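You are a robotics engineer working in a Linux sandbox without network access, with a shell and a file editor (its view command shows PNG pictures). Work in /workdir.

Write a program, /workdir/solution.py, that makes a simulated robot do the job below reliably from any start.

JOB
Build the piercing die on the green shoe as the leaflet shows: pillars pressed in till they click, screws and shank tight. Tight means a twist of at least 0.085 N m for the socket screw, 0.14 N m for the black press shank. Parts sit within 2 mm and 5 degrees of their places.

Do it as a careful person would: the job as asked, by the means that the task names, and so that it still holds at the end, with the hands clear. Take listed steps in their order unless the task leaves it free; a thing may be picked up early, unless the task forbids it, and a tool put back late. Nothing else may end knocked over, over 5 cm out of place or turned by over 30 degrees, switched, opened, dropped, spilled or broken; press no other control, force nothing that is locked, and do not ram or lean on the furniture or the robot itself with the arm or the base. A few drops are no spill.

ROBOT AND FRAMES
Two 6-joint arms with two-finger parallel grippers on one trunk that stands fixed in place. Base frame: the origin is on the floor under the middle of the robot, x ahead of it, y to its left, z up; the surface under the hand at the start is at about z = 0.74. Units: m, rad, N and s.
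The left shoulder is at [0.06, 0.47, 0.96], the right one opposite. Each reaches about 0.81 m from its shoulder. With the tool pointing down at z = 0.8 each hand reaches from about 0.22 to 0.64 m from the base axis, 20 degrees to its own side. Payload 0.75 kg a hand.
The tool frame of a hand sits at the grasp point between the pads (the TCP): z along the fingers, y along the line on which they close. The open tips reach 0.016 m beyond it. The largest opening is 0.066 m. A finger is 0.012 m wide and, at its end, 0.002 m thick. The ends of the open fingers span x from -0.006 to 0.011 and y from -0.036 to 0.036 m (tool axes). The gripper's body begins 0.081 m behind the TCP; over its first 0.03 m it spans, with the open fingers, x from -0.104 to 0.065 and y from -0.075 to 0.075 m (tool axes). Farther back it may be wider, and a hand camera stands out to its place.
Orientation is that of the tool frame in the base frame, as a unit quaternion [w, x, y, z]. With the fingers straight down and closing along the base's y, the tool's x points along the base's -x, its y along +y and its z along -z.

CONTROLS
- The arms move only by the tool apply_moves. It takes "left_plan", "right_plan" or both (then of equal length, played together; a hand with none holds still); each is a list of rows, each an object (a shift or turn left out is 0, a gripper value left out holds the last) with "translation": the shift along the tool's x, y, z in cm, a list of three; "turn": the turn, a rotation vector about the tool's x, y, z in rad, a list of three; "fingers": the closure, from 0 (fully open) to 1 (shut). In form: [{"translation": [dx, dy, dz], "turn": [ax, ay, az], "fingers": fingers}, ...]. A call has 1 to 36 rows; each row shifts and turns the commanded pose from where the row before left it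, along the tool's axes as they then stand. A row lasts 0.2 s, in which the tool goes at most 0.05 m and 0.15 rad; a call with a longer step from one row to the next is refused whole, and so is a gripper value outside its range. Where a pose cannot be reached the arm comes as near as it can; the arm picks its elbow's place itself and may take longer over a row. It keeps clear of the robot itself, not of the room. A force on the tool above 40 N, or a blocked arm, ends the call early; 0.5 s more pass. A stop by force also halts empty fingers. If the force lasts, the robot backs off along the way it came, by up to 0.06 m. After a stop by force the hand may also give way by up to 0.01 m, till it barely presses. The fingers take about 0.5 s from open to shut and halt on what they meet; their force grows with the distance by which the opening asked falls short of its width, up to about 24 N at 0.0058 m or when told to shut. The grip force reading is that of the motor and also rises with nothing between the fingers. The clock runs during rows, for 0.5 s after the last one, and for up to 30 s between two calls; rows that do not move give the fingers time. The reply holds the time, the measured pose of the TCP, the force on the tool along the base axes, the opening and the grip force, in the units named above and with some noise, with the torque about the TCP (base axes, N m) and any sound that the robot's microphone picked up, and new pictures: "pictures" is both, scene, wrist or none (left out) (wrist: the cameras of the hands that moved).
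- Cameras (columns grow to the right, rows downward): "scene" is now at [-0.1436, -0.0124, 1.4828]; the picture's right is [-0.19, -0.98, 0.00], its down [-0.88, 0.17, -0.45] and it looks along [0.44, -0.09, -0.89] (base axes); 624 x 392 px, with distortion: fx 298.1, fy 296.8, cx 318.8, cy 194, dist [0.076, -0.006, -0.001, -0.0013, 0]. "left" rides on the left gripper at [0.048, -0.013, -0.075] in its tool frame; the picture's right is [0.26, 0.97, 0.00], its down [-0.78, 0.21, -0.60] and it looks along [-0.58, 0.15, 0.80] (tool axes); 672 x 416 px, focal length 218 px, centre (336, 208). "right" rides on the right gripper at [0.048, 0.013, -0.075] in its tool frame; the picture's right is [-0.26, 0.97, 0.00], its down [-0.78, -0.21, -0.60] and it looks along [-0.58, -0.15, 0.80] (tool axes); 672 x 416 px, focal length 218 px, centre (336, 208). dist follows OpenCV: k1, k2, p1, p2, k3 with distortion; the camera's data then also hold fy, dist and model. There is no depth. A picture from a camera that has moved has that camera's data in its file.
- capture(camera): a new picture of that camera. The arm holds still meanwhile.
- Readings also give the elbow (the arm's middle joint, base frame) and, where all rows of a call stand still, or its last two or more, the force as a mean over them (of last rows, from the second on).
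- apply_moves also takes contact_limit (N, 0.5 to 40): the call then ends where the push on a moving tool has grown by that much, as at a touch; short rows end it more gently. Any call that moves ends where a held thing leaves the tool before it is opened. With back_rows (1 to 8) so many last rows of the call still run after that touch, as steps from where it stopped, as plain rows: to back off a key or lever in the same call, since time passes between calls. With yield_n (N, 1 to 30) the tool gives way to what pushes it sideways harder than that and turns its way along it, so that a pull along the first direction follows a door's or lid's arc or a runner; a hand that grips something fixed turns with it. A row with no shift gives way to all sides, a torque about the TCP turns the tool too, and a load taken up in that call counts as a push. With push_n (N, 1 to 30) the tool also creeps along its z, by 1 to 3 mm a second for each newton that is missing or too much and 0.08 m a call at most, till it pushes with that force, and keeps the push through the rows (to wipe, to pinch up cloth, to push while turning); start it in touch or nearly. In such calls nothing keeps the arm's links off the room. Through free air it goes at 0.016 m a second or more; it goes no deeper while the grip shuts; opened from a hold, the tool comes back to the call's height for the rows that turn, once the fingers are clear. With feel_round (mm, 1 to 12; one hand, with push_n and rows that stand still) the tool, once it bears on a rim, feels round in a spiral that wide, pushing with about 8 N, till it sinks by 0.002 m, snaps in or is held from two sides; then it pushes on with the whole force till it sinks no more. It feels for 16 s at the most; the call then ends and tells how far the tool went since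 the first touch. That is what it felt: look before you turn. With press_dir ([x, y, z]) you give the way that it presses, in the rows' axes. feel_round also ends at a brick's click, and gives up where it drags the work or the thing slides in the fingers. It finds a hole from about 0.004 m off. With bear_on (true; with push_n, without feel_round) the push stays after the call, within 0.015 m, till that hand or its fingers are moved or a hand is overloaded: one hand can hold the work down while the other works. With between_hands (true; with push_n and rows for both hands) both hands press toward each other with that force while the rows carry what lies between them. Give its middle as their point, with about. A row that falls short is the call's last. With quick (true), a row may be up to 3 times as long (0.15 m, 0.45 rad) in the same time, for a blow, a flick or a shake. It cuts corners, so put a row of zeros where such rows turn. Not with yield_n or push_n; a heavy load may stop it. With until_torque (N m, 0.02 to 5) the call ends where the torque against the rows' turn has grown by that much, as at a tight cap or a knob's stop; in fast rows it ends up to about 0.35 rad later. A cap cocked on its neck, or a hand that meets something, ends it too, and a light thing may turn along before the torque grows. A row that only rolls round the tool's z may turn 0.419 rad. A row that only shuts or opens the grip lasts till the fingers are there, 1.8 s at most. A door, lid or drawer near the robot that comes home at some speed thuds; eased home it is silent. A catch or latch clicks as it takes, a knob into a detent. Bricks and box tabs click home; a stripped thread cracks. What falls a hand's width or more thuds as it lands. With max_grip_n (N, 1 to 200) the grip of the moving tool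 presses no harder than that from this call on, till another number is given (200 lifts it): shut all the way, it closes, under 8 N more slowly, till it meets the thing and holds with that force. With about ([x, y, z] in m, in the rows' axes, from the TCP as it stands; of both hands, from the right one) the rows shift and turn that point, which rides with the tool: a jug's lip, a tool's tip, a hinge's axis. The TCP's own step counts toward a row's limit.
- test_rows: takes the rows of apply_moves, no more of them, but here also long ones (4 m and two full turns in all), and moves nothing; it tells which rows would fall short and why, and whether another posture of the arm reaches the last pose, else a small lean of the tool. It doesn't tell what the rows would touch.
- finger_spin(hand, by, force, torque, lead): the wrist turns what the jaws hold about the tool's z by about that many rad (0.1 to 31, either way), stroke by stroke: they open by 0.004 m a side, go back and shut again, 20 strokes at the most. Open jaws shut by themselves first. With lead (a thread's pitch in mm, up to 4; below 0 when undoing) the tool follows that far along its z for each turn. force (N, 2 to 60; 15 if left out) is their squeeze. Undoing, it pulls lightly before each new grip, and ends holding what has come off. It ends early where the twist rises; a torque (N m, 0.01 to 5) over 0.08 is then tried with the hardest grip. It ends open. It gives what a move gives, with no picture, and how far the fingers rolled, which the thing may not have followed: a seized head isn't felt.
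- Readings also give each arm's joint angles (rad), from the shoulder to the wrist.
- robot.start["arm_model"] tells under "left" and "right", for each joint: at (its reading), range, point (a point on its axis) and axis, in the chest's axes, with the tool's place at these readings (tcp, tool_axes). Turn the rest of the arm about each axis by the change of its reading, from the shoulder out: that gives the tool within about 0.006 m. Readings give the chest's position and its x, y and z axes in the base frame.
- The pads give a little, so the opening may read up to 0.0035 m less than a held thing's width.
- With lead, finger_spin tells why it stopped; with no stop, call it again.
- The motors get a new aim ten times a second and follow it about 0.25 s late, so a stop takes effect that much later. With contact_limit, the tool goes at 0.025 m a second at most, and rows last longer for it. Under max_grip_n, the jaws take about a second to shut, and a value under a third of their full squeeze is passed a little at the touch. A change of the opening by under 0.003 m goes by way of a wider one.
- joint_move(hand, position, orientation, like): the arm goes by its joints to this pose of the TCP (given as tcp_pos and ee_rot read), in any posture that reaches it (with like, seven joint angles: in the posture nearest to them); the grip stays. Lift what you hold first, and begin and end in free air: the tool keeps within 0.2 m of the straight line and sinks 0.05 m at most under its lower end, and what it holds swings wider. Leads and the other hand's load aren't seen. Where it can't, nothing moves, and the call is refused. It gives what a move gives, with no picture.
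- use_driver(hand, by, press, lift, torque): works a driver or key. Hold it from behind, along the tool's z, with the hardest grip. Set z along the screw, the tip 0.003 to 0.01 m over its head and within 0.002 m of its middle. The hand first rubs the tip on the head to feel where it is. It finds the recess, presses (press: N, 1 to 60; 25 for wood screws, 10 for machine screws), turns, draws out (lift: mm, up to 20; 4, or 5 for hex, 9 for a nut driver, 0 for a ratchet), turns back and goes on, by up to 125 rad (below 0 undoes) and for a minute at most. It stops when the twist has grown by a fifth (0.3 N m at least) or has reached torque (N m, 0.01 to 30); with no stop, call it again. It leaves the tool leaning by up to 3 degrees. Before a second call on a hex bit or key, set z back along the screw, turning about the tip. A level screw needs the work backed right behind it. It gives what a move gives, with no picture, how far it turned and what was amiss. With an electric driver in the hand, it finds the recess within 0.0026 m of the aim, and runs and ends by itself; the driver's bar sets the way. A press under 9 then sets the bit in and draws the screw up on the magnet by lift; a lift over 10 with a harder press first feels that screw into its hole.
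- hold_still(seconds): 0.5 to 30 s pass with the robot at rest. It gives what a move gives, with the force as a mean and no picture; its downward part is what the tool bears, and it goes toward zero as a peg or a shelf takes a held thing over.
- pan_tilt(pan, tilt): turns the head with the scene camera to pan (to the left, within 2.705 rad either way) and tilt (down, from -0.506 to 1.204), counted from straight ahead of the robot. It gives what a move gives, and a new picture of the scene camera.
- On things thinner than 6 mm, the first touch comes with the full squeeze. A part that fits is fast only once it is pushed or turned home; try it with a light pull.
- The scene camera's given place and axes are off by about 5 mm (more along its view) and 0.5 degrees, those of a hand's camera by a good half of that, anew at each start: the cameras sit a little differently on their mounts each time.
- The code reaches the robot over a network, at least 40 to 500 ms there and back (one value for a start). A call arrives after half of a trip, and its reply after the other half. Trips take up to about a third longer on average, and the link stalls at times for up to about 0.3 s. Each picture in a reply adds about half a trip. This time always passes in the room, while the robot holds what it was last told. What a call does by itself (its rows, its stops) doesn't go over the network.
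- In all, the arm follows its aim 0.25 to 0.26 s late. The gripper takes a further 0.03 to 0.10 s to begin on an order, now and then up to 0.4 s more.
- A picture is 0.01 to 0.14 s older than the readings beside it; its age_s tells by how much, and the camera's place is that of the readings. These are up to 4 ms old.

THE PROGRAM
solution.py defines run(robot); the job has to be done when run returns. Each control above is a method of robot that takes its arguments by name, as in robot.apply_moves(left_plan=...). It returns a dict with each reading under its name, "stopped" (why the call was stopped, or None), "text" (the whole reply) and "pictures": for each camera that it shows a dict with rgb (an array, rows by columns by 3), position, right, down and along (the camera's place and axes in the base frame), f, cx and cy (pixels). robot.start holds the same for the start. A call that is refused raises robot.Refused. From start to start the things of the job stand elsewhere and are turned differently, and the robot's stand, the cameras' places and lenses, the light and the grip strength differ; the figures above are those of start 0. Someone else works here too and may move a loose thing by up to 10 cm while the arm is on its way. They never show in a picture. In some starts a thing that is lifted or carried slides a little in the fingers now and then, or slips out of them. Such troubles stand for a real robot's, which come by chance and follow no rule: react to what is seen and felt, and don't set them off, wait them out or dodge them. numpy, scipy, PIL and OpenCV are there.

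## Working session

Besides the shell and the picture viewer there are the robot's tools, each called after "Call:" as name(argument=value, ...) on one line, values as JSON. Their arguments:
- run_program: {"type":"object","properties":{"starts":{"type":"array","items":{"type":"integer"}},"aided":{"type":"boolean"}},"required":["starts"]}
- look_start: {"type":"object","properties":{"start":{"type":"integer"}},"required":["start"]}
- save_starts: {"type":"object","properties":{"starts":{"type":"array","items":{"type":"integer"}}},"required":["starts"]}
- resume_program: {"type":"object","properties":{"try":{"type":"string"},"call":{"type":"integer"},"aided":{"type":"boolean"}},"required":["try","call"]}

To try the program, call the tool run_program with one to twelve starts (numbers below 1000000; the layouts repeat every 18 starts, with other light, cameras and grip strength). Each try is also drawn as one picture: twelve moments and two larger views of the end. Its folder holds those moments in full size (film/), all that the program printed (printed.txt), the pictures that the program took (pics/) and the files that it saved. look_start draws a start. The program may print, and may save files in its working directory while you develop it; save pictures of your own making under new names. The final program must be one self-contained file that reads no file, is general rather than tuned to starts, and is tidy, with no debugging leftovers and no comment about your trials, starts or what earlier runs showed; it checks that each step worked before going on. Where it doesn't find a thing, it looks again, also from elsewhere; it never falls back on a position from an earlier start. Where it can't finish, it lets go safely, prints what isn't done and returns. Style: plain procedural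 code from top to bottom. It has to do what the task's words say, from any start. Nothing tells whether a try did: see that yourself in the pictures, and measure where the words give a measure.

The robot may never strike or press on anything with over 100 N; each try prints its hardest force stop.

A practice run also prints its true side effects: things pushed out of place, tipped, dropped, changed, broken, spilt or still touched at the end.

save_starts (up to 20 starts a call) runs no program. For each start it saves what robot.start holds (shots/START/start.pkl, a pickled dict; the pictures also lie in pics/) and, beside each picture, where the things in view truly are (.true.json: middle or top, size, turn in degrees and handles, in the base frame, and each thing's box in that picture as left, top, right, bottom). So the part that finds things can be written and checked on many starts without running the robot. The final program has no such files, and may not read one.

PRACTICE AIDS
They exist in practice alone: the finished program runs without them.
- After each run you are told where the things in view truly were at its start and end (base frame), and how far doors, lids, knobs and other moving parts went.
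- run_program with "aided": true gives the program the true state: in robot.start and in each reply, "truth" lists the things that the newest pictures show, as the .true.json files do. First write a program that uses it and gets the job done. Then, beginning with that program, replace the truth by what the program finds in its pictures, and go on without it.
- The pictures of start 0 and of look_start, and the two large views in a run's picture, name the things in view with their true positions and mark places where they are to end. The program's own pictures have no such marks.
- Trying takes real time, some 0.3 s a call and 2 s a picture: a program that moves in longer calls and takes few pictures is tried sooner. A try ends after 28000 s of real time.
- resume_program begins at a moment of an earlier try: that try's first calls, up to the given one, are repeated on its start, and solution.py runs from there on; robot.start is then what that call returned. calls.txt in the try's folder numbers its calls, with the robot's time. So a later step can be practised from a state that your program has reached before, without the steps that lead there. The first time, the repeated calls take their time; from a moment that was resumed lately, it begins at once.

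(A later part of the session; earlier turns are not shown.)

View /workdir/v/a.png

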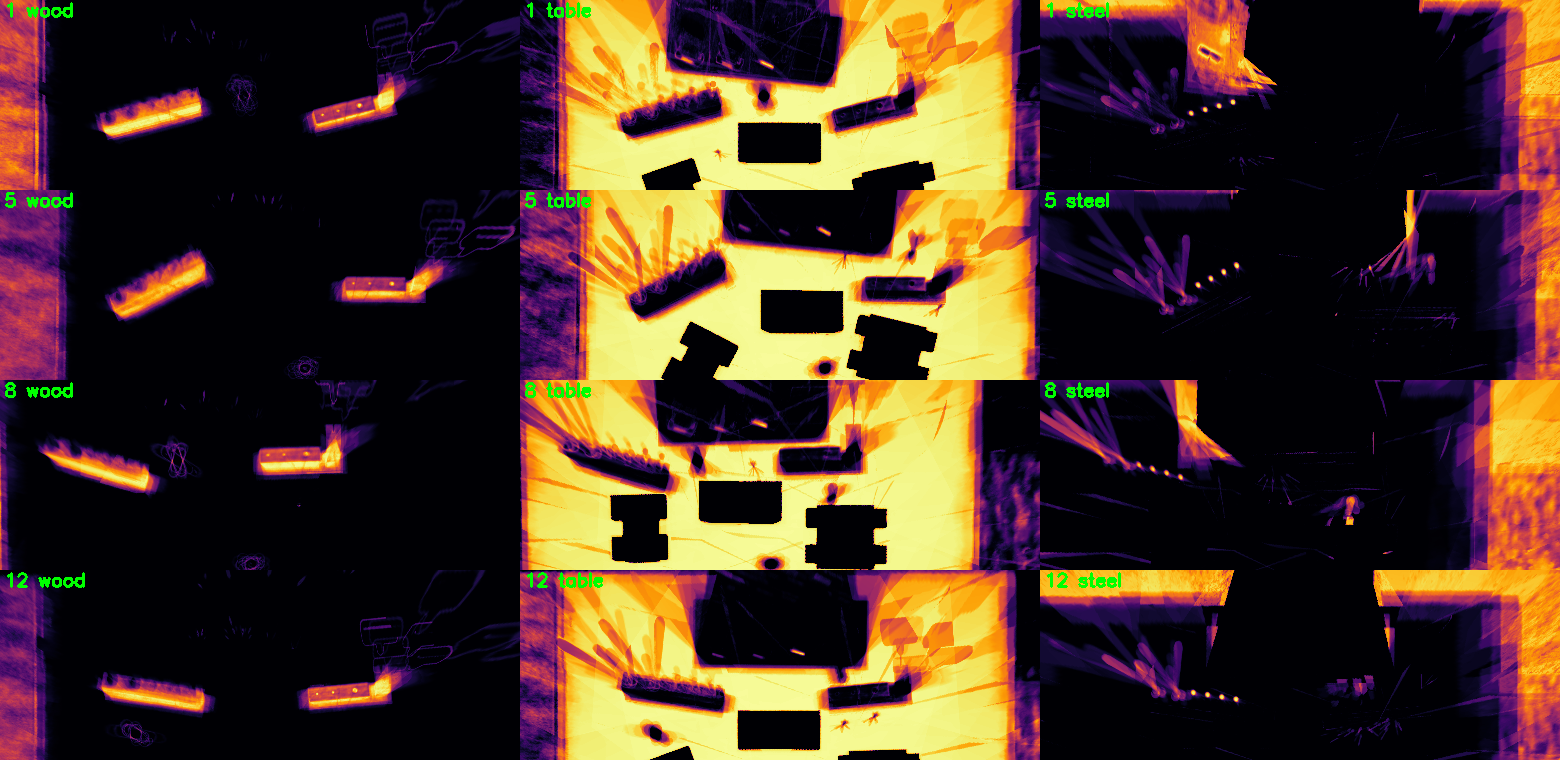

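```bash
cd /workdir; ls; ls src; wc -l src/*; cat build.py
```

```text
__pycache__
an1.py
an2.py
an3.py
an4.py
an5.py
an6.py
band.py
build.py
cal.pkl
core.py
crop.py
dev.py
kin0.py
lay.py
mont.py
pics
plan18.py
runs
shots
show.py
solution.py
src
start0
t1.py
t10.py
t11.py
t12.py
t13.py
t14.py
t15.py
t16.py
t17.py
t18.py
t2.py
t3.py
t4.py
t5.py
t6.py
t7.py
t8.py
t9.py
v
vis0.py
vis1.py
xl.py
xlib.py
a_head.py
b_arm.py
c_parts.py
d_see.py
e_map.py
f_hands.py
   79 src/a_head.py
  160 src/b_arm.py
   95 src/c_parts.py
  257 src/d_see.py
  275 src/e_map.py
   79 src/f_hands.py
  945 total
import glob,sys
parts=sorted(glob.glob('/workdir/src/[a-y]_*.py'))
s=''.join(open(p).read() for p in parts)
open('/workdir/core.py','w').write(s)
print(len(s.splitlines()),'lines')
```

```bash
cd /workdir; cat src/a_head.py src/b_arm.py src/c_parts.py
```

```text
"""Build the piercing die on the green shoe, in the order of its leaflet."""
import cv2
import numpy as np

cv2.setNumThreads(1)
MM = 1e-3
DEG = np.pi / 180
TABLE = 0.74
HANDS = ("left", "right")
SIDE = {"left": 1, "right": -1}

robot = None
arms = {}       # per hand: readings, servo lag, calibration and the part it holds
things = {}     # everything found on the table, by name


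class Trouble(Exception):
    """A step did not work."""


# ---------------------------------------------------------------- poses

def pose(position=(0, 0, 0), turn=(0, 0, 0)):
    """A 4x4 pose from a position and a rotation vector."""
    T = np.eye(4)
    T[:3, :3] = cv2.Rodrigues(np.array(turn, float))[0]
    T[:3, 3] = position
    return T


def turn_of(R):
    """The rotation vector of a pose or rotation matrix, exact for small turns."""
    axis = np.array([R[2, 1] - R[1, 2], R[0, 2] - R[2, 0], R[1, 0] - R[0, 1]]) / 2
    sine = np.linalg.norm(axis)
    return axis * np.arctan2(sine, (np.trace(R[:3, :3]) - 1) / 2) / max(sine, 1e-12)


def twist(T):
    return np.r_[T[:3, 3], turn_of(T)]


def nudge(d):
    return pose(d[:3], d[3:])


def inv(T):
    out = np.eye(4)
    out[:3, :3] = T[:3, :3].T
    out[:3, 3] = -T[:3, :3].T @ T[:3, 3]
    return out


def carry(T, points):
    return np.asarray(points) @ T[:3, :3].T + T[:3, 3]


def about_z(angle, position=(0, 0, 0)):
    c, s = np.cos(angle), np.sin(angle)
    return np.array([[c, -s, 0, position[0]], [s, c, 0, position[1]], [0, 0, 1, position[2]], [0, 0, 0, 1.0]])


def about_y(angle, position=(0, 0, 0)):
    c, s = np.cos(angle), np.sin(angle)
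    return np.array([[c, 0, s, position[0]], [0, 1, 0, position[1]], [-s, 0, c, position[2]], [0, 0, 0, 1.0]])


def raised(T, height):
    return about_z(0, (0, 0, height)) @ T


def heading(T):
    return np.arctan2(T[1, 0], T[0, 0])


def tool_pose(position, yaw, lean):
    """Fingers down, leaning toward the direction yaw; with a lean above 0 the camera is underneath."""
    return about_z(yaw, position) @ about_y(np.pi - lean)


# ---------------------------------------------------------------- the arms

SHOULDER = {hand: np.array([0.06, 0.47 * SIDE[hand], 0.96]) for hand in HANDS}
UPPER_ARM = np.array([0.05955, 0, 0.3])
FOREARM, HAND_LENGTH = 0.3, 0.1997
REACH = 0.596
JOINT_LOW = np.array([-2.9, -1.7, 0.1, -2.2, 0.25, -2.9])
JOINT_HIGH = np.array([2.9, 1.15, 3.0, 2.2, 2.1, 2.9])
PACE = np.array([0.075, 0.05, 0.06, 0.13, 0.13, 0.14])
OPEN = 0.066


def forward(hand, q):
    """The tool's pose at joint angles q, and its Jacobian."""
    s = -SIDE[hand]
    base = about_z(s * q[0], SHOULDER[hand])
    upper = base @ about_y(q[1])
    fore = upper @ about_y(q[2], UPPER_ARM)
    roll = fore @ about_z(s * q[3], (0, 0, FOREARM))
    bend = roll @ about_y(q[4])
    tool = bend @ about_z(s * q[5], (0, 0, HAND_LENGTH))
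    axes = np.array([s * base[:3, 2], upper[:3, 1], fore[:3, 1], s * roll[:3, 2], bend[:3, 1], s * tool[:3, 2]])
    levers = tool[:3, 3] - np.array([link[:3, 3] for link in (base, upper, fore, roll, bend, tool)])
    return tool, np.vstack([np.cross(axes, levers).T, axes.T])


def wrist_of(hand, T):
    return T[:3, 3] - HAND_LENGTH * T[:3, 2] - SHOULDER[hand]


def inverse(hand, T):
    """The joint readings at which the tool truly is at T, or as near as the arm reaches."""
    s, wrist = -SIDE[hand], wrist_of(hand, T)
    upper, kink = np.linalg.norm(UPPER_ARM), np.arctan2(UPPER_ARM[0], UPPER_ARM[2])
    far = min(np.linalg.norm(wrist), REACH + 0.004)
    elbow = np.arccos(np.clip((far ** 2 - upper ** 2 - FOREARM ** 2) / (2 * upper * FOREARM), -1, 1))
    swing = np.arctan2(wrist[1], wrist[0])
    lift = (np.arctan2(np.hypot(*wrist[:2]), wrist[2]) - kink
            - np.arctan2(FOREARM * np.sin(elbow), upper + FOREARM * np.cos(elbow)))
    M = (about_z(swing) @ about_y(lift + elbow + kink))[:3, :3].T @ T[:3, :3]
    return np.array([s * swing, lift, elbow + kink, s * np.arctan2(M[1, 2], M[0, 2]),
                     np.arccos(np.clip(M[2, 2], -1, 1)), s * np.arctan2(M[2, 1], -M[2, 0])]) - arms[hand]["offset"]


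def strain(hand, T):
    """How awkward a pose is for an arm; infinite where it cannot take it."""
    far = np.linalg.norm(wrist_of(hand, T))
    if far > REACH:
        return np.inf
    q = inverse(hand, T)
    if (q < JOINT_LOW).any() or (q > JOINT_HIGH).any():
        return np.inf
    return (max(0, far - 0.55) / 0.03) ** 2 + (max(0, 0.7 - q[4]) / 0.25) ** 2 + 0.3 * q[3] ** 2 + 0.1 * q[5] ** 2


def tool_now(hand):
    return forward(hand, arms[hand]["q"] + arms[hand]["offset"])[0]


def take_readings(reply):
    """Keep a reply's readings; the fine TCP reading sharpens the coarse joint angles."""
    for hand in HANDS:
        q = np.delete(reply[hand + "_joint angles"], 2)
        T, J = forward(hand, q)
        J = J[:3]
        q += J.T @ np.linalg.solve(J @ J.T + 0.004 * np.eye(3), reply[hand + "_tcp_pos"] - T[:3, 3])
        arms[hand].update(q=q, opening=reply[hand + "_opening"])
        if arms[hand]["held"]:
            things[arms[hand]["held"]]["T"] = tool_now(hand) @ arms[hand]["grip"]


def friction_band(hand, q):
    """Middle and half width of the band by which each joint trails its command."""
    T = forward(hand, q)[0]
    weight = 2.3 * np.sin(q[1] + 0.2) + 11.4 * np.hypot(*wrist_of(hand, T)[:2])
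    held = arms[hand]["held"]
    load = things[held]["mass"] * 9.81 * np.hypot(*(T[:2, 3] - SHOULDER[hand][:2])) if held else 0.0
    middle = np.array([0, -3.6 * weight - 5.2 * load, -3.0 - 2.3 * load, 0, -1.0, 0])
    half = np.array([2.8, 9.5 + 1.5 * weight + 2.0 * load, 7.0, 2.8, 3.8, 3.2])
    return middle * 1e-3, half * 1e-3


def rows_between(A, B):
    step = twist(inv(A) @ B)
    if abs(step[:5]).max() < 1e-6 and abs(step[5]) < 0.419:
        return [{"turn": [0, 0, float(step[5])]}]
    count = int(max(np.linalg.norm(step[:3]) / 0.048, np.linalg.norm(step[3:]) / 0.145)) + 1
    shifts = [pose(turn=-step[3:] * k / count)[:3, :3] @ step[:3] * 100 / count for k in range(count)]
    return [{"translation": shift.tolist(), "turn": (step[3:] / count).tolist()} for shift in shifts]


def commands_for(hand, path, relax, rub):
    """Joint commands that lead each joint by its friction band, so that the readings follow the path."""
    arm = arms[hand]
    middle, half = friction_band(hand, arm["q"])
    lead = np.clip((arm["lag"] - middle) / half, -1, 1)
    last, run, commands = arm["q"].copy(), np.zeros(6), []
    for q in path:
        step = np.where(abs(q - last) > 0.0006, q - last, 0)
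        run = np.where(step * run < 0, step, run + step)
        lead = np.where(step != 0, np.sign(step), lead)
        last += step
        middle, half = friction_band(hand, q)
        commands.append(q + middle + lead * half + np.sign(step) * rub * np.array([0, 0, 0, 8, 5, 10]) * 1e-3)
    if relax:
        commands += [commands[-1], path[-1] + middle]
    return commands, run, middle + (not relax) * lead * half


def follow(paths, relax=False, touching=False, rub=0.0, fingers=None, **options):
    """Move one or both arms along paths of joint readings. Returns the last reply."""
    plans, ends = {}, {}
    for hand, path in paths.items():
        commands, run, lag = commands_for(hand, path, relax, rub)
        poses = [forward(hand, q)[0] for q in [arms[hand]["q"] + arms[hand]["lag"]] + commands]
        plans[hand] = [row for A, B in zip(poses, poses[1:]) for row in rows_between(A, B)]
        ends[hand] = commands[-1], run, lag
        if fingers is not None:
            plans[hand].insert(0, {"fingers": float(np.clip(1 - fingers / OPEN, 0, 1))})
    count = max(len(plan) for plan in plans.values())
    before = {hand: arms[hand]["q"] + arms[hand]["lag"] for hand in HANDS}
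    for first in range(0, count, 36):
        reply = robot.apply_moves(**{hand + "_plan": (plan + [{}] * count)[first:min(first + 36, count)]
                                     for hand, plan in plans.items()}, **options)
        reply["cut"] = bool(reply["stopped"]) or "out of reach" in reply["text"]
        if reply["cut"]:
            break
    take_readings(reply)
    for hand, arm in arms.items():
        if hand not in paths:
            arm["lag"] = before[hand] - arm["q"]
        elif "commanded pose is now" in reply["text"]:
            arm["lag"] = np.zeros(6)
        elif reply["cut"]:
            arm["lag"] = friction_band(hand, arm["q"])[0]
        else:
            command, run, lag = ends[hand]
            arm["lag"] = command - arm["q"]
            if not touching:
                arm["lag"] += np.clip(abs(run) / 0.05, 0, 0.8) * np.clip(lag - arm["lag"], -0.015, 0.015)
    return reply


def paced(postures, pace=1.0):
    """Rows along a line of postures that start and end gently, so that no joint falls behind the others."""
    way = np.r_[0, np.cumsum((abs(np.diff(postures, axis=0)) / PACE).max(1) + 1e-9)] / pace
    count = max(1, int(np.ceil(way[-1] + 3 if way[-1] > 4 else 4 * np.sqrt(way[-1]) - 1)))
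    steps = np.minimum(np.minimum(np.arange(count) + 1, count - np.arange(count)), 4)
    at = np.cumsum(steps) / steps.sum() * way[-1]
    return list(np.transpose([np.interp(at, way, joint) for joint in np.transpose(postures)]))


def straight(hand, A, B, pace=1.0):
    """Joint readings along the straight line from tool pose A to tool pose B."""
    d = twist(inv(A) @ B)
    return paced([inverse(hand, A @ nudge(d * share)) for share in np.linspace(0, 1, 9)], pace)


def move(hand, T, pace=0.6, **options):
    return follow({hand: straight(hand, tool_now(hand), T, pace)}, **options)
# ---------------------------------------------------------------- the parts

def slab(size, colour, holes=(), mass=0.0):
    """A flat thing: its size and holes (x, y, radius) in mm; the origin is under its middle."""
    size = np.array(size) * MM
    corners = np.array([(x, y, z) for x in (-0.5, 0.5) for y in (-0.5, 0.5) for z in (0, 1)]) * size
    return dict(size=size, holes=np.reshape(holes, (-1, 3)) * MM, hull=corners, colour=colour, mass=mass)


def turned(sections, colour, mass=0.0, tip=0.0):
    """A round thing: its sections (radius, from, to) in mm above its foot; lying, its head end is tip degrees up."""
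    sections = np.array(sections) * MM
    radius, length = sections[:, 0].max(), sections[:, 2].max()
    hull = [(r * np.cos(a), r * np.sin(a), z) for r, *ends in sections for z in ends for a in np.arange(8) * np.pi / 4]
    return dict(sections=sections, size=np.array([2 * radius, 2 * radius, length]), hull=np.array(hull),
                colour=colour, mass=mass, tip=tip * DEG)


def drilled(places, radius):
    return [(x, y, radius) for x, y in places]


PILLAR_HOLES = [(-83, 0), (83, 0)]
PUNCH_HOLES = [(-49.5, 0), (-16.5, 0), (16.5, 0), (49.5, 0)]
SCREW_HOLES = [(-57, 21), (57, -21)]
DOWELS = [(-57, -21), (57, 21)]
KINDS = {
    "shoe": slab((208, 96, 22), "green", drilled(PILLAR_HOLES, 8) + drilled(SCREW_HOLES, 2.9)),
    "die plate": slab((132, 56, 11), "steel", drilled(SCREW_HOLES + DOWELS, 3.2) + drilled(PUNCH_HOLES, 2.7), 0.6),
    "stripper": slab((132, 56, 10), "steel", drilled(SCREW_HOLES + DOWELS, 3.2) + drilled(PUNCH_HOLES, 2.9), 0.55),
    "punch plate": slab((198, 42, 10), "steel", drilled(PILLAR_HOLES, 8.45) + drilled(PUNCH_HOLES, 4.45), 0.5),
    "blue plate": slab((198, 42, 10), "blue", drilled(PILLAR_HOLES, 8.4) + [(0, 0, 6)], 0.5),
    "screw": turned([(3, 0, 28), (5, 28, 34)], "dark", 0.01, 4),
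    "pillar": turned([(8, 0, 105), (12, 16.5, 20.5), (6.3, 105, 110)], "steel", 0.17, -2.6),
    "spring": turned([(13, 0, 46)], "red", 0.04),
    "punch": turned([(2.5, 0, 20), (4, 20, 49), (6.5, 49, 54)], "steel", 0.02, 4.7),
    "shank": turned([(6, 0, 9.5), (12.5, 9.5, 49.5)], "dark", 0.14),
    "dowel": turned([(3, 0, 22)], "steel"),
    "rack": slab((250, 34, 40), "wood"),
    "short rest": slab((92, 160, 20), "wood"),
    "long rest": slab((148, 160, 20), "wood"),
    "block": slab((150, 36, 26), "wood", [(-55, 0, 3.3), (-15, 0, 3.3), (40, 0, 6.3)]),
    "key": turned([(25, 0, 62), (8, 62, 92), (42, 92, 122)], "orange"),
    "leaflet": slab((430, 20, 300), "white"),
    "base": slab((360, 1400, 105), None),
}


def kind_of(name):
    return name.rstrip(" 1234")


def add_thing(name, T):
    things[name] = dict(KINDS[kind_of(name)], T=T)


def seat_at(x, y, z):
    return pose(np.array([x, y, z]) * MM)


def join_die(name, seat):
    """From now on this thing moves with the shoe."""
    things[name].update(seat=seat, T=things["shoe"]["T"] @ seat)


def die():
    """The shoe and all that sits on it, as one thing."""
    return dict(T=things["shoe"]["T"], members=[thing for thing in things.values() if "seat" in thing])


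def move_die(T):
    level = about_z(heading(T), (*T[:2, 3], TABLE))
    for thing in die()["members"]:
        thing["T"] = level @ thing["seat"]


def centre_of(thing):
    return carry(thing["T"], (0, 0, thing["size"][2] / 2))


def lying(thing, middle, yaw):
    """The pose of a round thing that lies on the table with its head toward yaw."""
    T = about_z(yaw, (*middle, 0)) @ about_y(np.pi / 2 - thing["tip"]) @ pose((0, 0, -thing["size"][2] / 2))
    return raised(T, TABLE - carry(T, thing["hull"])[:, 2].min())


def distance(thing, points):
    """About how far points are from a thing's surface; below 0 inside it."""
    p = carry(inv(thing["T"]), points)
    if "sections" not in thing:
        return (abs(p - thing["size"] * [0, 0, 0.5]) - thing["size"] / 2).max(-1)
    out, z = np.hypot(p[..., 0], p[..., 1]), p[..., 2]
    return np.min([np.maximum(out - radius, np.maximum(low - z, z - high)) for radius, low, high in thing["sections"]], 0)
```

```bash
cd /workdir; cat src/d_see.py
```

```text
# ---------------------------------------------------------------- seeing

CAMERA = {"left": pose((0.048, -0.013, -0.075), np.array([-31.13, -23.96, 72.4]) * DEG),
          "right": pose((0.048, 0.013, -0.075), np.array([-25.67, -33.38, 100.8]) * DEG)}
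FINGER = np.array([(-5, 0, 16), (3, 8, 14), (8, 0, 16), (11, 33, -26), (8, 4, -23), (-30, 7, -53), (20, 14, -42),
                   (7, 42, -19), (6, 9, -41), (25, 31, -44), (29, 10, -70), (22, 25, -71), (-28, 31, -72)]) * MM
random = np.random.default_rng(0)


def camera_of(view):
    arm = arms[view["hand"]]
    return forward(view["hand"], view["q"] + arm["offset"])[0] @ arm["mount"]


def project(view, points):
    """Pixels of points given in the camera's frame."""
    return points[..., :2] / np.maximum(points[..., 2:], 1e-3) * view["f"] + view["centre"]


def free_pixels(view, margin=2):
    """Where the picture is not covered by the hand's own fingers."""
    free = np.ones(view["rgb"].shape[:2], np.uint8)
    for side in (-1, 1):
        finger = (FINGER + [0, view["opening"] / 2, 0]) * [1, side, 1]
        corners = project(view, carry(inv(arms[view["hand"]]["mount"]), finger)).clip(-3000, 3000)
        for piece in (corners[:6], corners[4:]):
            cv2.fillConvexPoly(free, cv2.convexHull(piece.round().astype(np.int32)), 0)
    free[370:] = 0
    return cv2.erode(free, np.ones((2 * margin + 1,) * 2, np.uint8))


def ground_points(view, pixels, height):
    """Where the rays through pixels meet a level plane."""
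    T = camera_of(view)
    rays = np.c_[(pixels - view["centre"]) / view["f"], np.ones(len(pixels))] @ T[:3, :3].T
    return T[:2, 3] + rays[:, :2] * (height - T[2, 3]) / np.minimum(rays[:, 2:], -1e-3)


def colour_map(view, colour):
    """How much each pixel has a colour (0 to 1), judged against the table in the same picture."""
    light = np.log(cv2.GaussianBlur(view["rgb"], (0, 0), 0.7).astype(np.float32) + 6)
    rows, columns = np.nonzero(free_pixels(view)[::8, ::8])
    x, y = ground_points(view, np.c_[columns, rows] * 8.0, TABLE).T
    table = light[::8, ::8][rows, columns][(x > 0.2) & (x < 0.7) & (abs(y) < 0.48)]
    table = table[(abs(table[:, 0] - table[:, 1]) < 0.25) & (table[:, 1] - table[:, 2] > 0.08)]
    if len(table) > 50:
        view["table"] = np.median(table, axis=0)
    red, green, blue = cv2.split(light - view["table"].astype(np.float32))
    warm, cool = red - green, blue - green

    def above(value, limit, width):
        return np.clip((value - limit) / width + 0.5, 0, 1)

    if colour == "green":
        return above(-warm, 0.3, 0.2) * above(-cool, -0.42, 0.1)
    if colour == "blue":
        return above(cool, 0.55, 0.2)
    if colour == "red":
        return above(warm, 0.55, 0.2) * above(cool, -0.05, 0.15)
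    if colour == "orange":
        return above(warm, 0.45, 0.2) * above(-cool, 0.2, 0.15)
    if colour == "wood":
        return above(warm, 0.13, 0.1) * above(-warm, -0.5, 0.1)
    if colour == "white":
        return above(green, 0.2, 0.15) * above(cool, 0.08, 0.08)
    if colour == "dark":
        return above(-green, 0.25, 0.3) * above(cool, 0.08, 0.1) * above(-abs(warm), -0.22, 0.1)
    if colour == "table":
        return above(-abs(cool), -0.1, 0.06) * above(-abs(warm), -0.11, 0.06)
    return above(cool, 0.11, 0.1) * above(-abs(warm), -0.17, 0.08)


def hides(thing, points, eye):
    """Which points a thing hides from the eye; both are given in the thing's frame."""
    rays = eye - points
    rays[abs(rays) < 1e-9] = 1e-9
    start = 1.2 * MM / np.linalg.norm(rays, axis=1)
    if "sections" not in thing:
        high = thing["size"] * [0.5, 0.5, 1] - 0.05 * MM
        a, b = (np.r_[-high[:2], 0.05 * MM] - points) / rays, (high - points) / rays
        return np.maximum(np.minimum(a, b).max(1), start) < np.minimum(np.maximum(a, b).min(1), 1)
    nearest = -(points[:, :2] * rays[:, :2]).sum(1) / (rays[:, :2] ** 2).sum(1)
    hidden = np.zeros(len(points), bool)
    for radius, low, high in thing["sections"]:
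        a, b = (low - points[:, 2]) / rays[:, 2], (high - points[:, 2]) / rays[:, 2]
        first, last = np.maximum(np.minimum(a, b), start), np.minimum(np.maximum(a, b), 1)
        spot = points[:, :2] + np.clip(nearest, first, last)[:, None] * rays[:, :2]
        hidden |= (first < last) & (np.hypot(*spot.T) < radius - 0.05 * MM)
    return hidden


def outline(thing, eye, spacing):
    """Points on the edges that a thing shows to the eye, with the edges' directions."""
    def line(a, b):
        length = np.linalg.norm(np.subtract(b, a))
        count = int(length / spacing) + 1
        along = np.subtract(b, a) / length
        return a + np.outer((np.arange(count) + 0.5) * length / count, along), np.tile(along, (count, 1))

    def ring(x, y, z, radius):
        count = max(10, int(8 * radius / spacing))
        angle = np.arange(count) * 2 * np.pi / count
        c, s = np.cos(angle), np.sin(angle)
        return np.c_[x + radius * c, y + radius * s, z + 0 * c], np.c_[-s, c, 0 * c]

    members = thing.get("members", [dict(thing, seat=np.eye(4))])
    if "members" in thing:
        edges = []
        for member in members:
            points, directions = outline(member, carry(inv(member["seat"]), eye), spacing)
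            edges.append((carry(member["seat"], points), directions @ member["seat"][:3, :3].T))
    elif "sections" in thing:
        edges = []
        for radius, low, high in thing["sections"]:
            edges += [ring(0, 0, z, radius) for z in (low, high)]
            spread = np.arccos(min(1, radius / (np.hypot(*eye[:2]) + 1e-9)))
            for angle in np.arctan2(eye[1], eye[0]) + np.array([-spread, spread]):
                x, y = radius * np.cos(angle), radius * np.sin(angle)
                edges.append(line((x, y, low), (x, y, high)))
    else:
        x, y, top = thing["size"] * [0.5, 0.5, 1]
        corners = [(-x, -y), (x, -y), (x, y), (-x, y)]
        edges = [line((*corners[k - 1], z), (*corners[k], z)) for k in range(4) for z in (0, top)]
        edges += [ring(hx, hy, top, radius) for hx, hy, radius in thing["holes"]]
    points, directions = np.vstack([e[0] for e in edges]), np.vstack([e[1] for e in edges])
    for member in members:
        back = inv(member["seat"])
        shown = ~hides(member, carry(back, points), carry(back, eye))
        points, directions = points[shown], directions[shown]
    return points, directions


def visible_edges(view, thing, T, free):
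    """A thing's edge pixels if it stood at T (camera frame), their normals, and how they shift with its pose."""
    eye = inv(T)[:3, 3]
    points, directions = outline(thing, eye, 3 * np.linalg.norm(eye) / view["f"])
    seen = carry(T, points)
    pixels = project(view, seen)
    keep = (seen[:, 2] > 0.02) & (pixels > 3).all(1) & (pixels < np.array(free.shape[::-1]) - 4).all(1)
    keep[keep] = free[tuple(pixels[keep, ::-1].round().astype(int).T)] > 0
    camera = camera_of(view)
    for other in things.values():
        if keep.any() and not any(other is member for member in thing.get("members", [thing])):
            back = inv(other["T"]) @ camera
            keep[keep] = ~hides(other, carry(back, seen[keep]), back[:3, 3])
    points, directions, seen, pixels = points[keep], directions[keep], seen[keep], pixels[keep]
    shift = np.zeros((len(points), 2, 3))
    shift[:, 0, 0] = shift[:, 1, 1] = 1
    shift[:, :, 2] = -seen[:, :2] / seen[:, 2:]
    shift = (shift * view["f"] / seen[:, 2:, None]) @ T[:3, :3]
    along = np.einsum("nij,nj->ni", shift, directions)
    normals = along[:, ::-1] * [1, -1] / (np.linalg.norm(along, axis=1, keepdims=True) + 1e-9)
    return pixels, normals, np.concatenate([shift, np.cross(points[:, None], shift)], axis=2)


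def gradients(view):
    smooth = cv2.GaussianBlur(np.sqrt(view["rgb"].astype(np.float32) / 255 + 0.02), (0, 0), 0.7)
    return cv2.Sobel(smooth, cv2.CV_32F, 1, 0) / 8, cv2.Sobel(smooth, cv2.CV_32F, 0, 1) / 8


def search_edges(slopes, free, pixels, normals, shift, spread):
    """The pose step, within its likely spread, that lays the most edge points on edges running their way."""
    steps = random.multivariate_normal(np.zeros(6), 1.5 * spread, 1200, method="eigh")
    flat = shift.reshape(-1, 6).T
    margin = abs(steps[:100] @ flat).max() + 8
    low = np.maximum(pixels.min(0) - margin, 0).astype(int)
    window = np.s_[low[1]:int(pixels[:, 1].max() + margin), low[0]:int(pixels[:, 0].max() + margin)]
    gx, gy = slopes[0][window], slopes[1][window]
    xx, yy, xy = ((a * b) @ np.ones(3, np.float32) for a, b in ((gx, gx), (gy, gy), (gx, gy)))
    maps = []
    for angle in np.arange(8) * np.pi / 8:
        c, s = float(np.cos(angle)), float(np.sin(angle))
        across = c * c * xx + s * s * yy + 2 * c * s * xy
        maps.append(across / (4 * (xx + yy) - 3 * across + 0.012 ** 2) * free[window])
    facing = np.round(np.arctan2(normals[:, 1], normals[:, 0]) * 8 / np.pi).astype(int) % 8
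    stiffness, sway = np.linalg.inv(spread), flat @ flat.T / len(pixels)
    for blur, scatters in ((7, (4, 2.5)), (3, (2, 1.2)), (1, (0.8, 0.5))):
        if blur > margin - 6:
            continue
        disc = cv2.getStructuringElement(cv2.MORPH_ELLIPSE, (blur, blur))
        wide = np.array([cv2.GaussianBlur(cv2.dilate(m, disc), (0, 0), 0.3 + 0.35 * blur) for m in maps])
        for scatter in scatters:
            at = np.rint(pixels - low + (steps @ flat).reshape(len(steps), -1, 2)).astype(np.int32)
            score = wide[facing, at[..., 1].clip(0, wide.shape[1] - 1), at[..., 0].clip(0, wide.shape[2] - 1)].mean(1)
            best = steps[np.argsort(0.004 * ((steps @ stiffness) * steps).sum(1) - score)[:25]]
            near = np.linalg.inv(stiffness + 4 * sway / scatter ** 2)
            steps = np.vstack([best, np.repeat(best, 16, 0) + random.multivariate_normal(np.zeros(6), near, 400, method="eigh")])
    return steps[0]


def nearest_edges(slopes, pixels, normals, reach):
    """How far along its normal each point is from an edge, and how strong that edge is."""
    offsets = np.arange(-reach, reach + 0.01, 0.5)
    profile = 0
    for aside in (-1, 0, 1):
        at = (pixels + aside * normals[:, ::-1] * [-1, 1])[:, None] + offsets[:, None] * normals[:, None]
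        for axis in (0, 1):
            profile = profile + cv2.remap(slopes[axis], at.astype(np.float32), None, cv2.INTER_CUBIC) * normals[:, None, axis:axis + 1]
    profile = np.linalg.norm(profile, axis=2) / 3
    middle = profile[:, 1:-1]
    peaks = (middle >= profile[:, :-2]) * (middle > profile[:, 2:]) * np.sqrt(middle) * np.exp(-1.4 * (offsets[1:-1] / reach) ** 2)
    index, rows = peaks.argmax(1) + 1, np.arange(len(pixels))
    before, peak, after = (profile[rows, index + k] for k in (-1, 0, 1))
    fine = np.clip(0.25 * (before - after) / np.minimum(before - 2 * peak + after, -1e-9), -0.5, 0.5)
    return offsets[index] + fine, peak * (peaks.max(1) > 0)


def fit(view, thing, spread, guess=None):
    """Lay a thing's edges on a picture. spread is the covariance of its pose, in its own frame.

    Returns its pose, the share of its edges that were found, their number and the information gained."""
    camera, free = camera_of(view), free_pixels(view)
    guess = thing["T"] if guess is None else guess
    start, step = inv(camera) @ guess, np.zeros(6)
    nothing = dict(T=guess, score=0.0, count=0)
    pixels, normals, shift = visible_edges(view, thing, start, free)
    if len(pixels) < 12:
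        return nothing
    slopes, stiffness = gradients(view), np.linalg.inv(spread)
    if np.einsum("nij,jk,nik->n", shift, spread, shift).mean() > 1.2 ** 2:
        thin = slice(None, None, len(pixels) // 200 + 1)
        step = search_edges(slopes, free, pixels[thin], normals[thin], shift[thin], spread)
    for reach, scale in ((4, 1.5), (3, 1.0), (2.5, 0.6), (2.5, 0.5)):
        pixels, normals, shift = visible_edges(view, thing, start @ nudge(step), free)
        if len(pixels) < 12:
            return nothing
        offsets, strength = nearest_edges(slopes, pixels, normals, reach)
        A, change = np.einsum("ni,nij->nj", normals, shift), np.zeros(6)
        for _ in range(4):
            weight = strength ** 2 / (strength ** 2 + 0.012 ** 2) / (1 + ((offsets - A @ change) / scale) ** 2) ** 2
            information = A.T @ (weight[:, None] * A)
            change = np.linalg.solve(information + stiffness, A.T @ (weight * offsets) - stiffness @ step)
        step = twist(nudge(step) @ nudge(change))
    found = strength ** 2 / (strength ** 2 + 0.008 ** 2) / (1 + (offsets - A @ change) ** 4)
    return dict(T=guess @ nudge(step), score=found.mean(), count=len(pixels), information=information)


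def spread_of(shift, height, tilt, yaw, T=np.eye(4)):
    """A pose covariance in the frame T, from deviations on the table in mm and degrees."""
    R = np.kron(np.eye(2), T[:3, :3])
    return R.T @ np.diag(np.array([shift * MM, shift * MM, height * MM, tilt * DEG, tilt * DEG, yaw * DEG]) ** 2) @ R


def locate(views, thing, T, spread, count=3):
    """Fit a thing in the views that show most of it. Returns its pose and the share of its edges found."""
    shown = [len(visible_edges(view, thing, inv(camera_of(view)) @ T, free_pixels(view))[0]) for view in views]
    scores = []
    for index in np.argsort(shown)[::-1][:count]:
        result = fit(views[index], thing, spread, T)
        if result["count"]:
            scores.append(result["score"])
        if result["score"] > 0.45:
            T = result["T"]
            spread = np.linalg.inv(np.linalg.inv(spread) + 0.3 * result["information"]) + spread_of(0.5, 0.3, 0.1, 0.1)
    return T, np.mean(scores) if scores else 0.0
```

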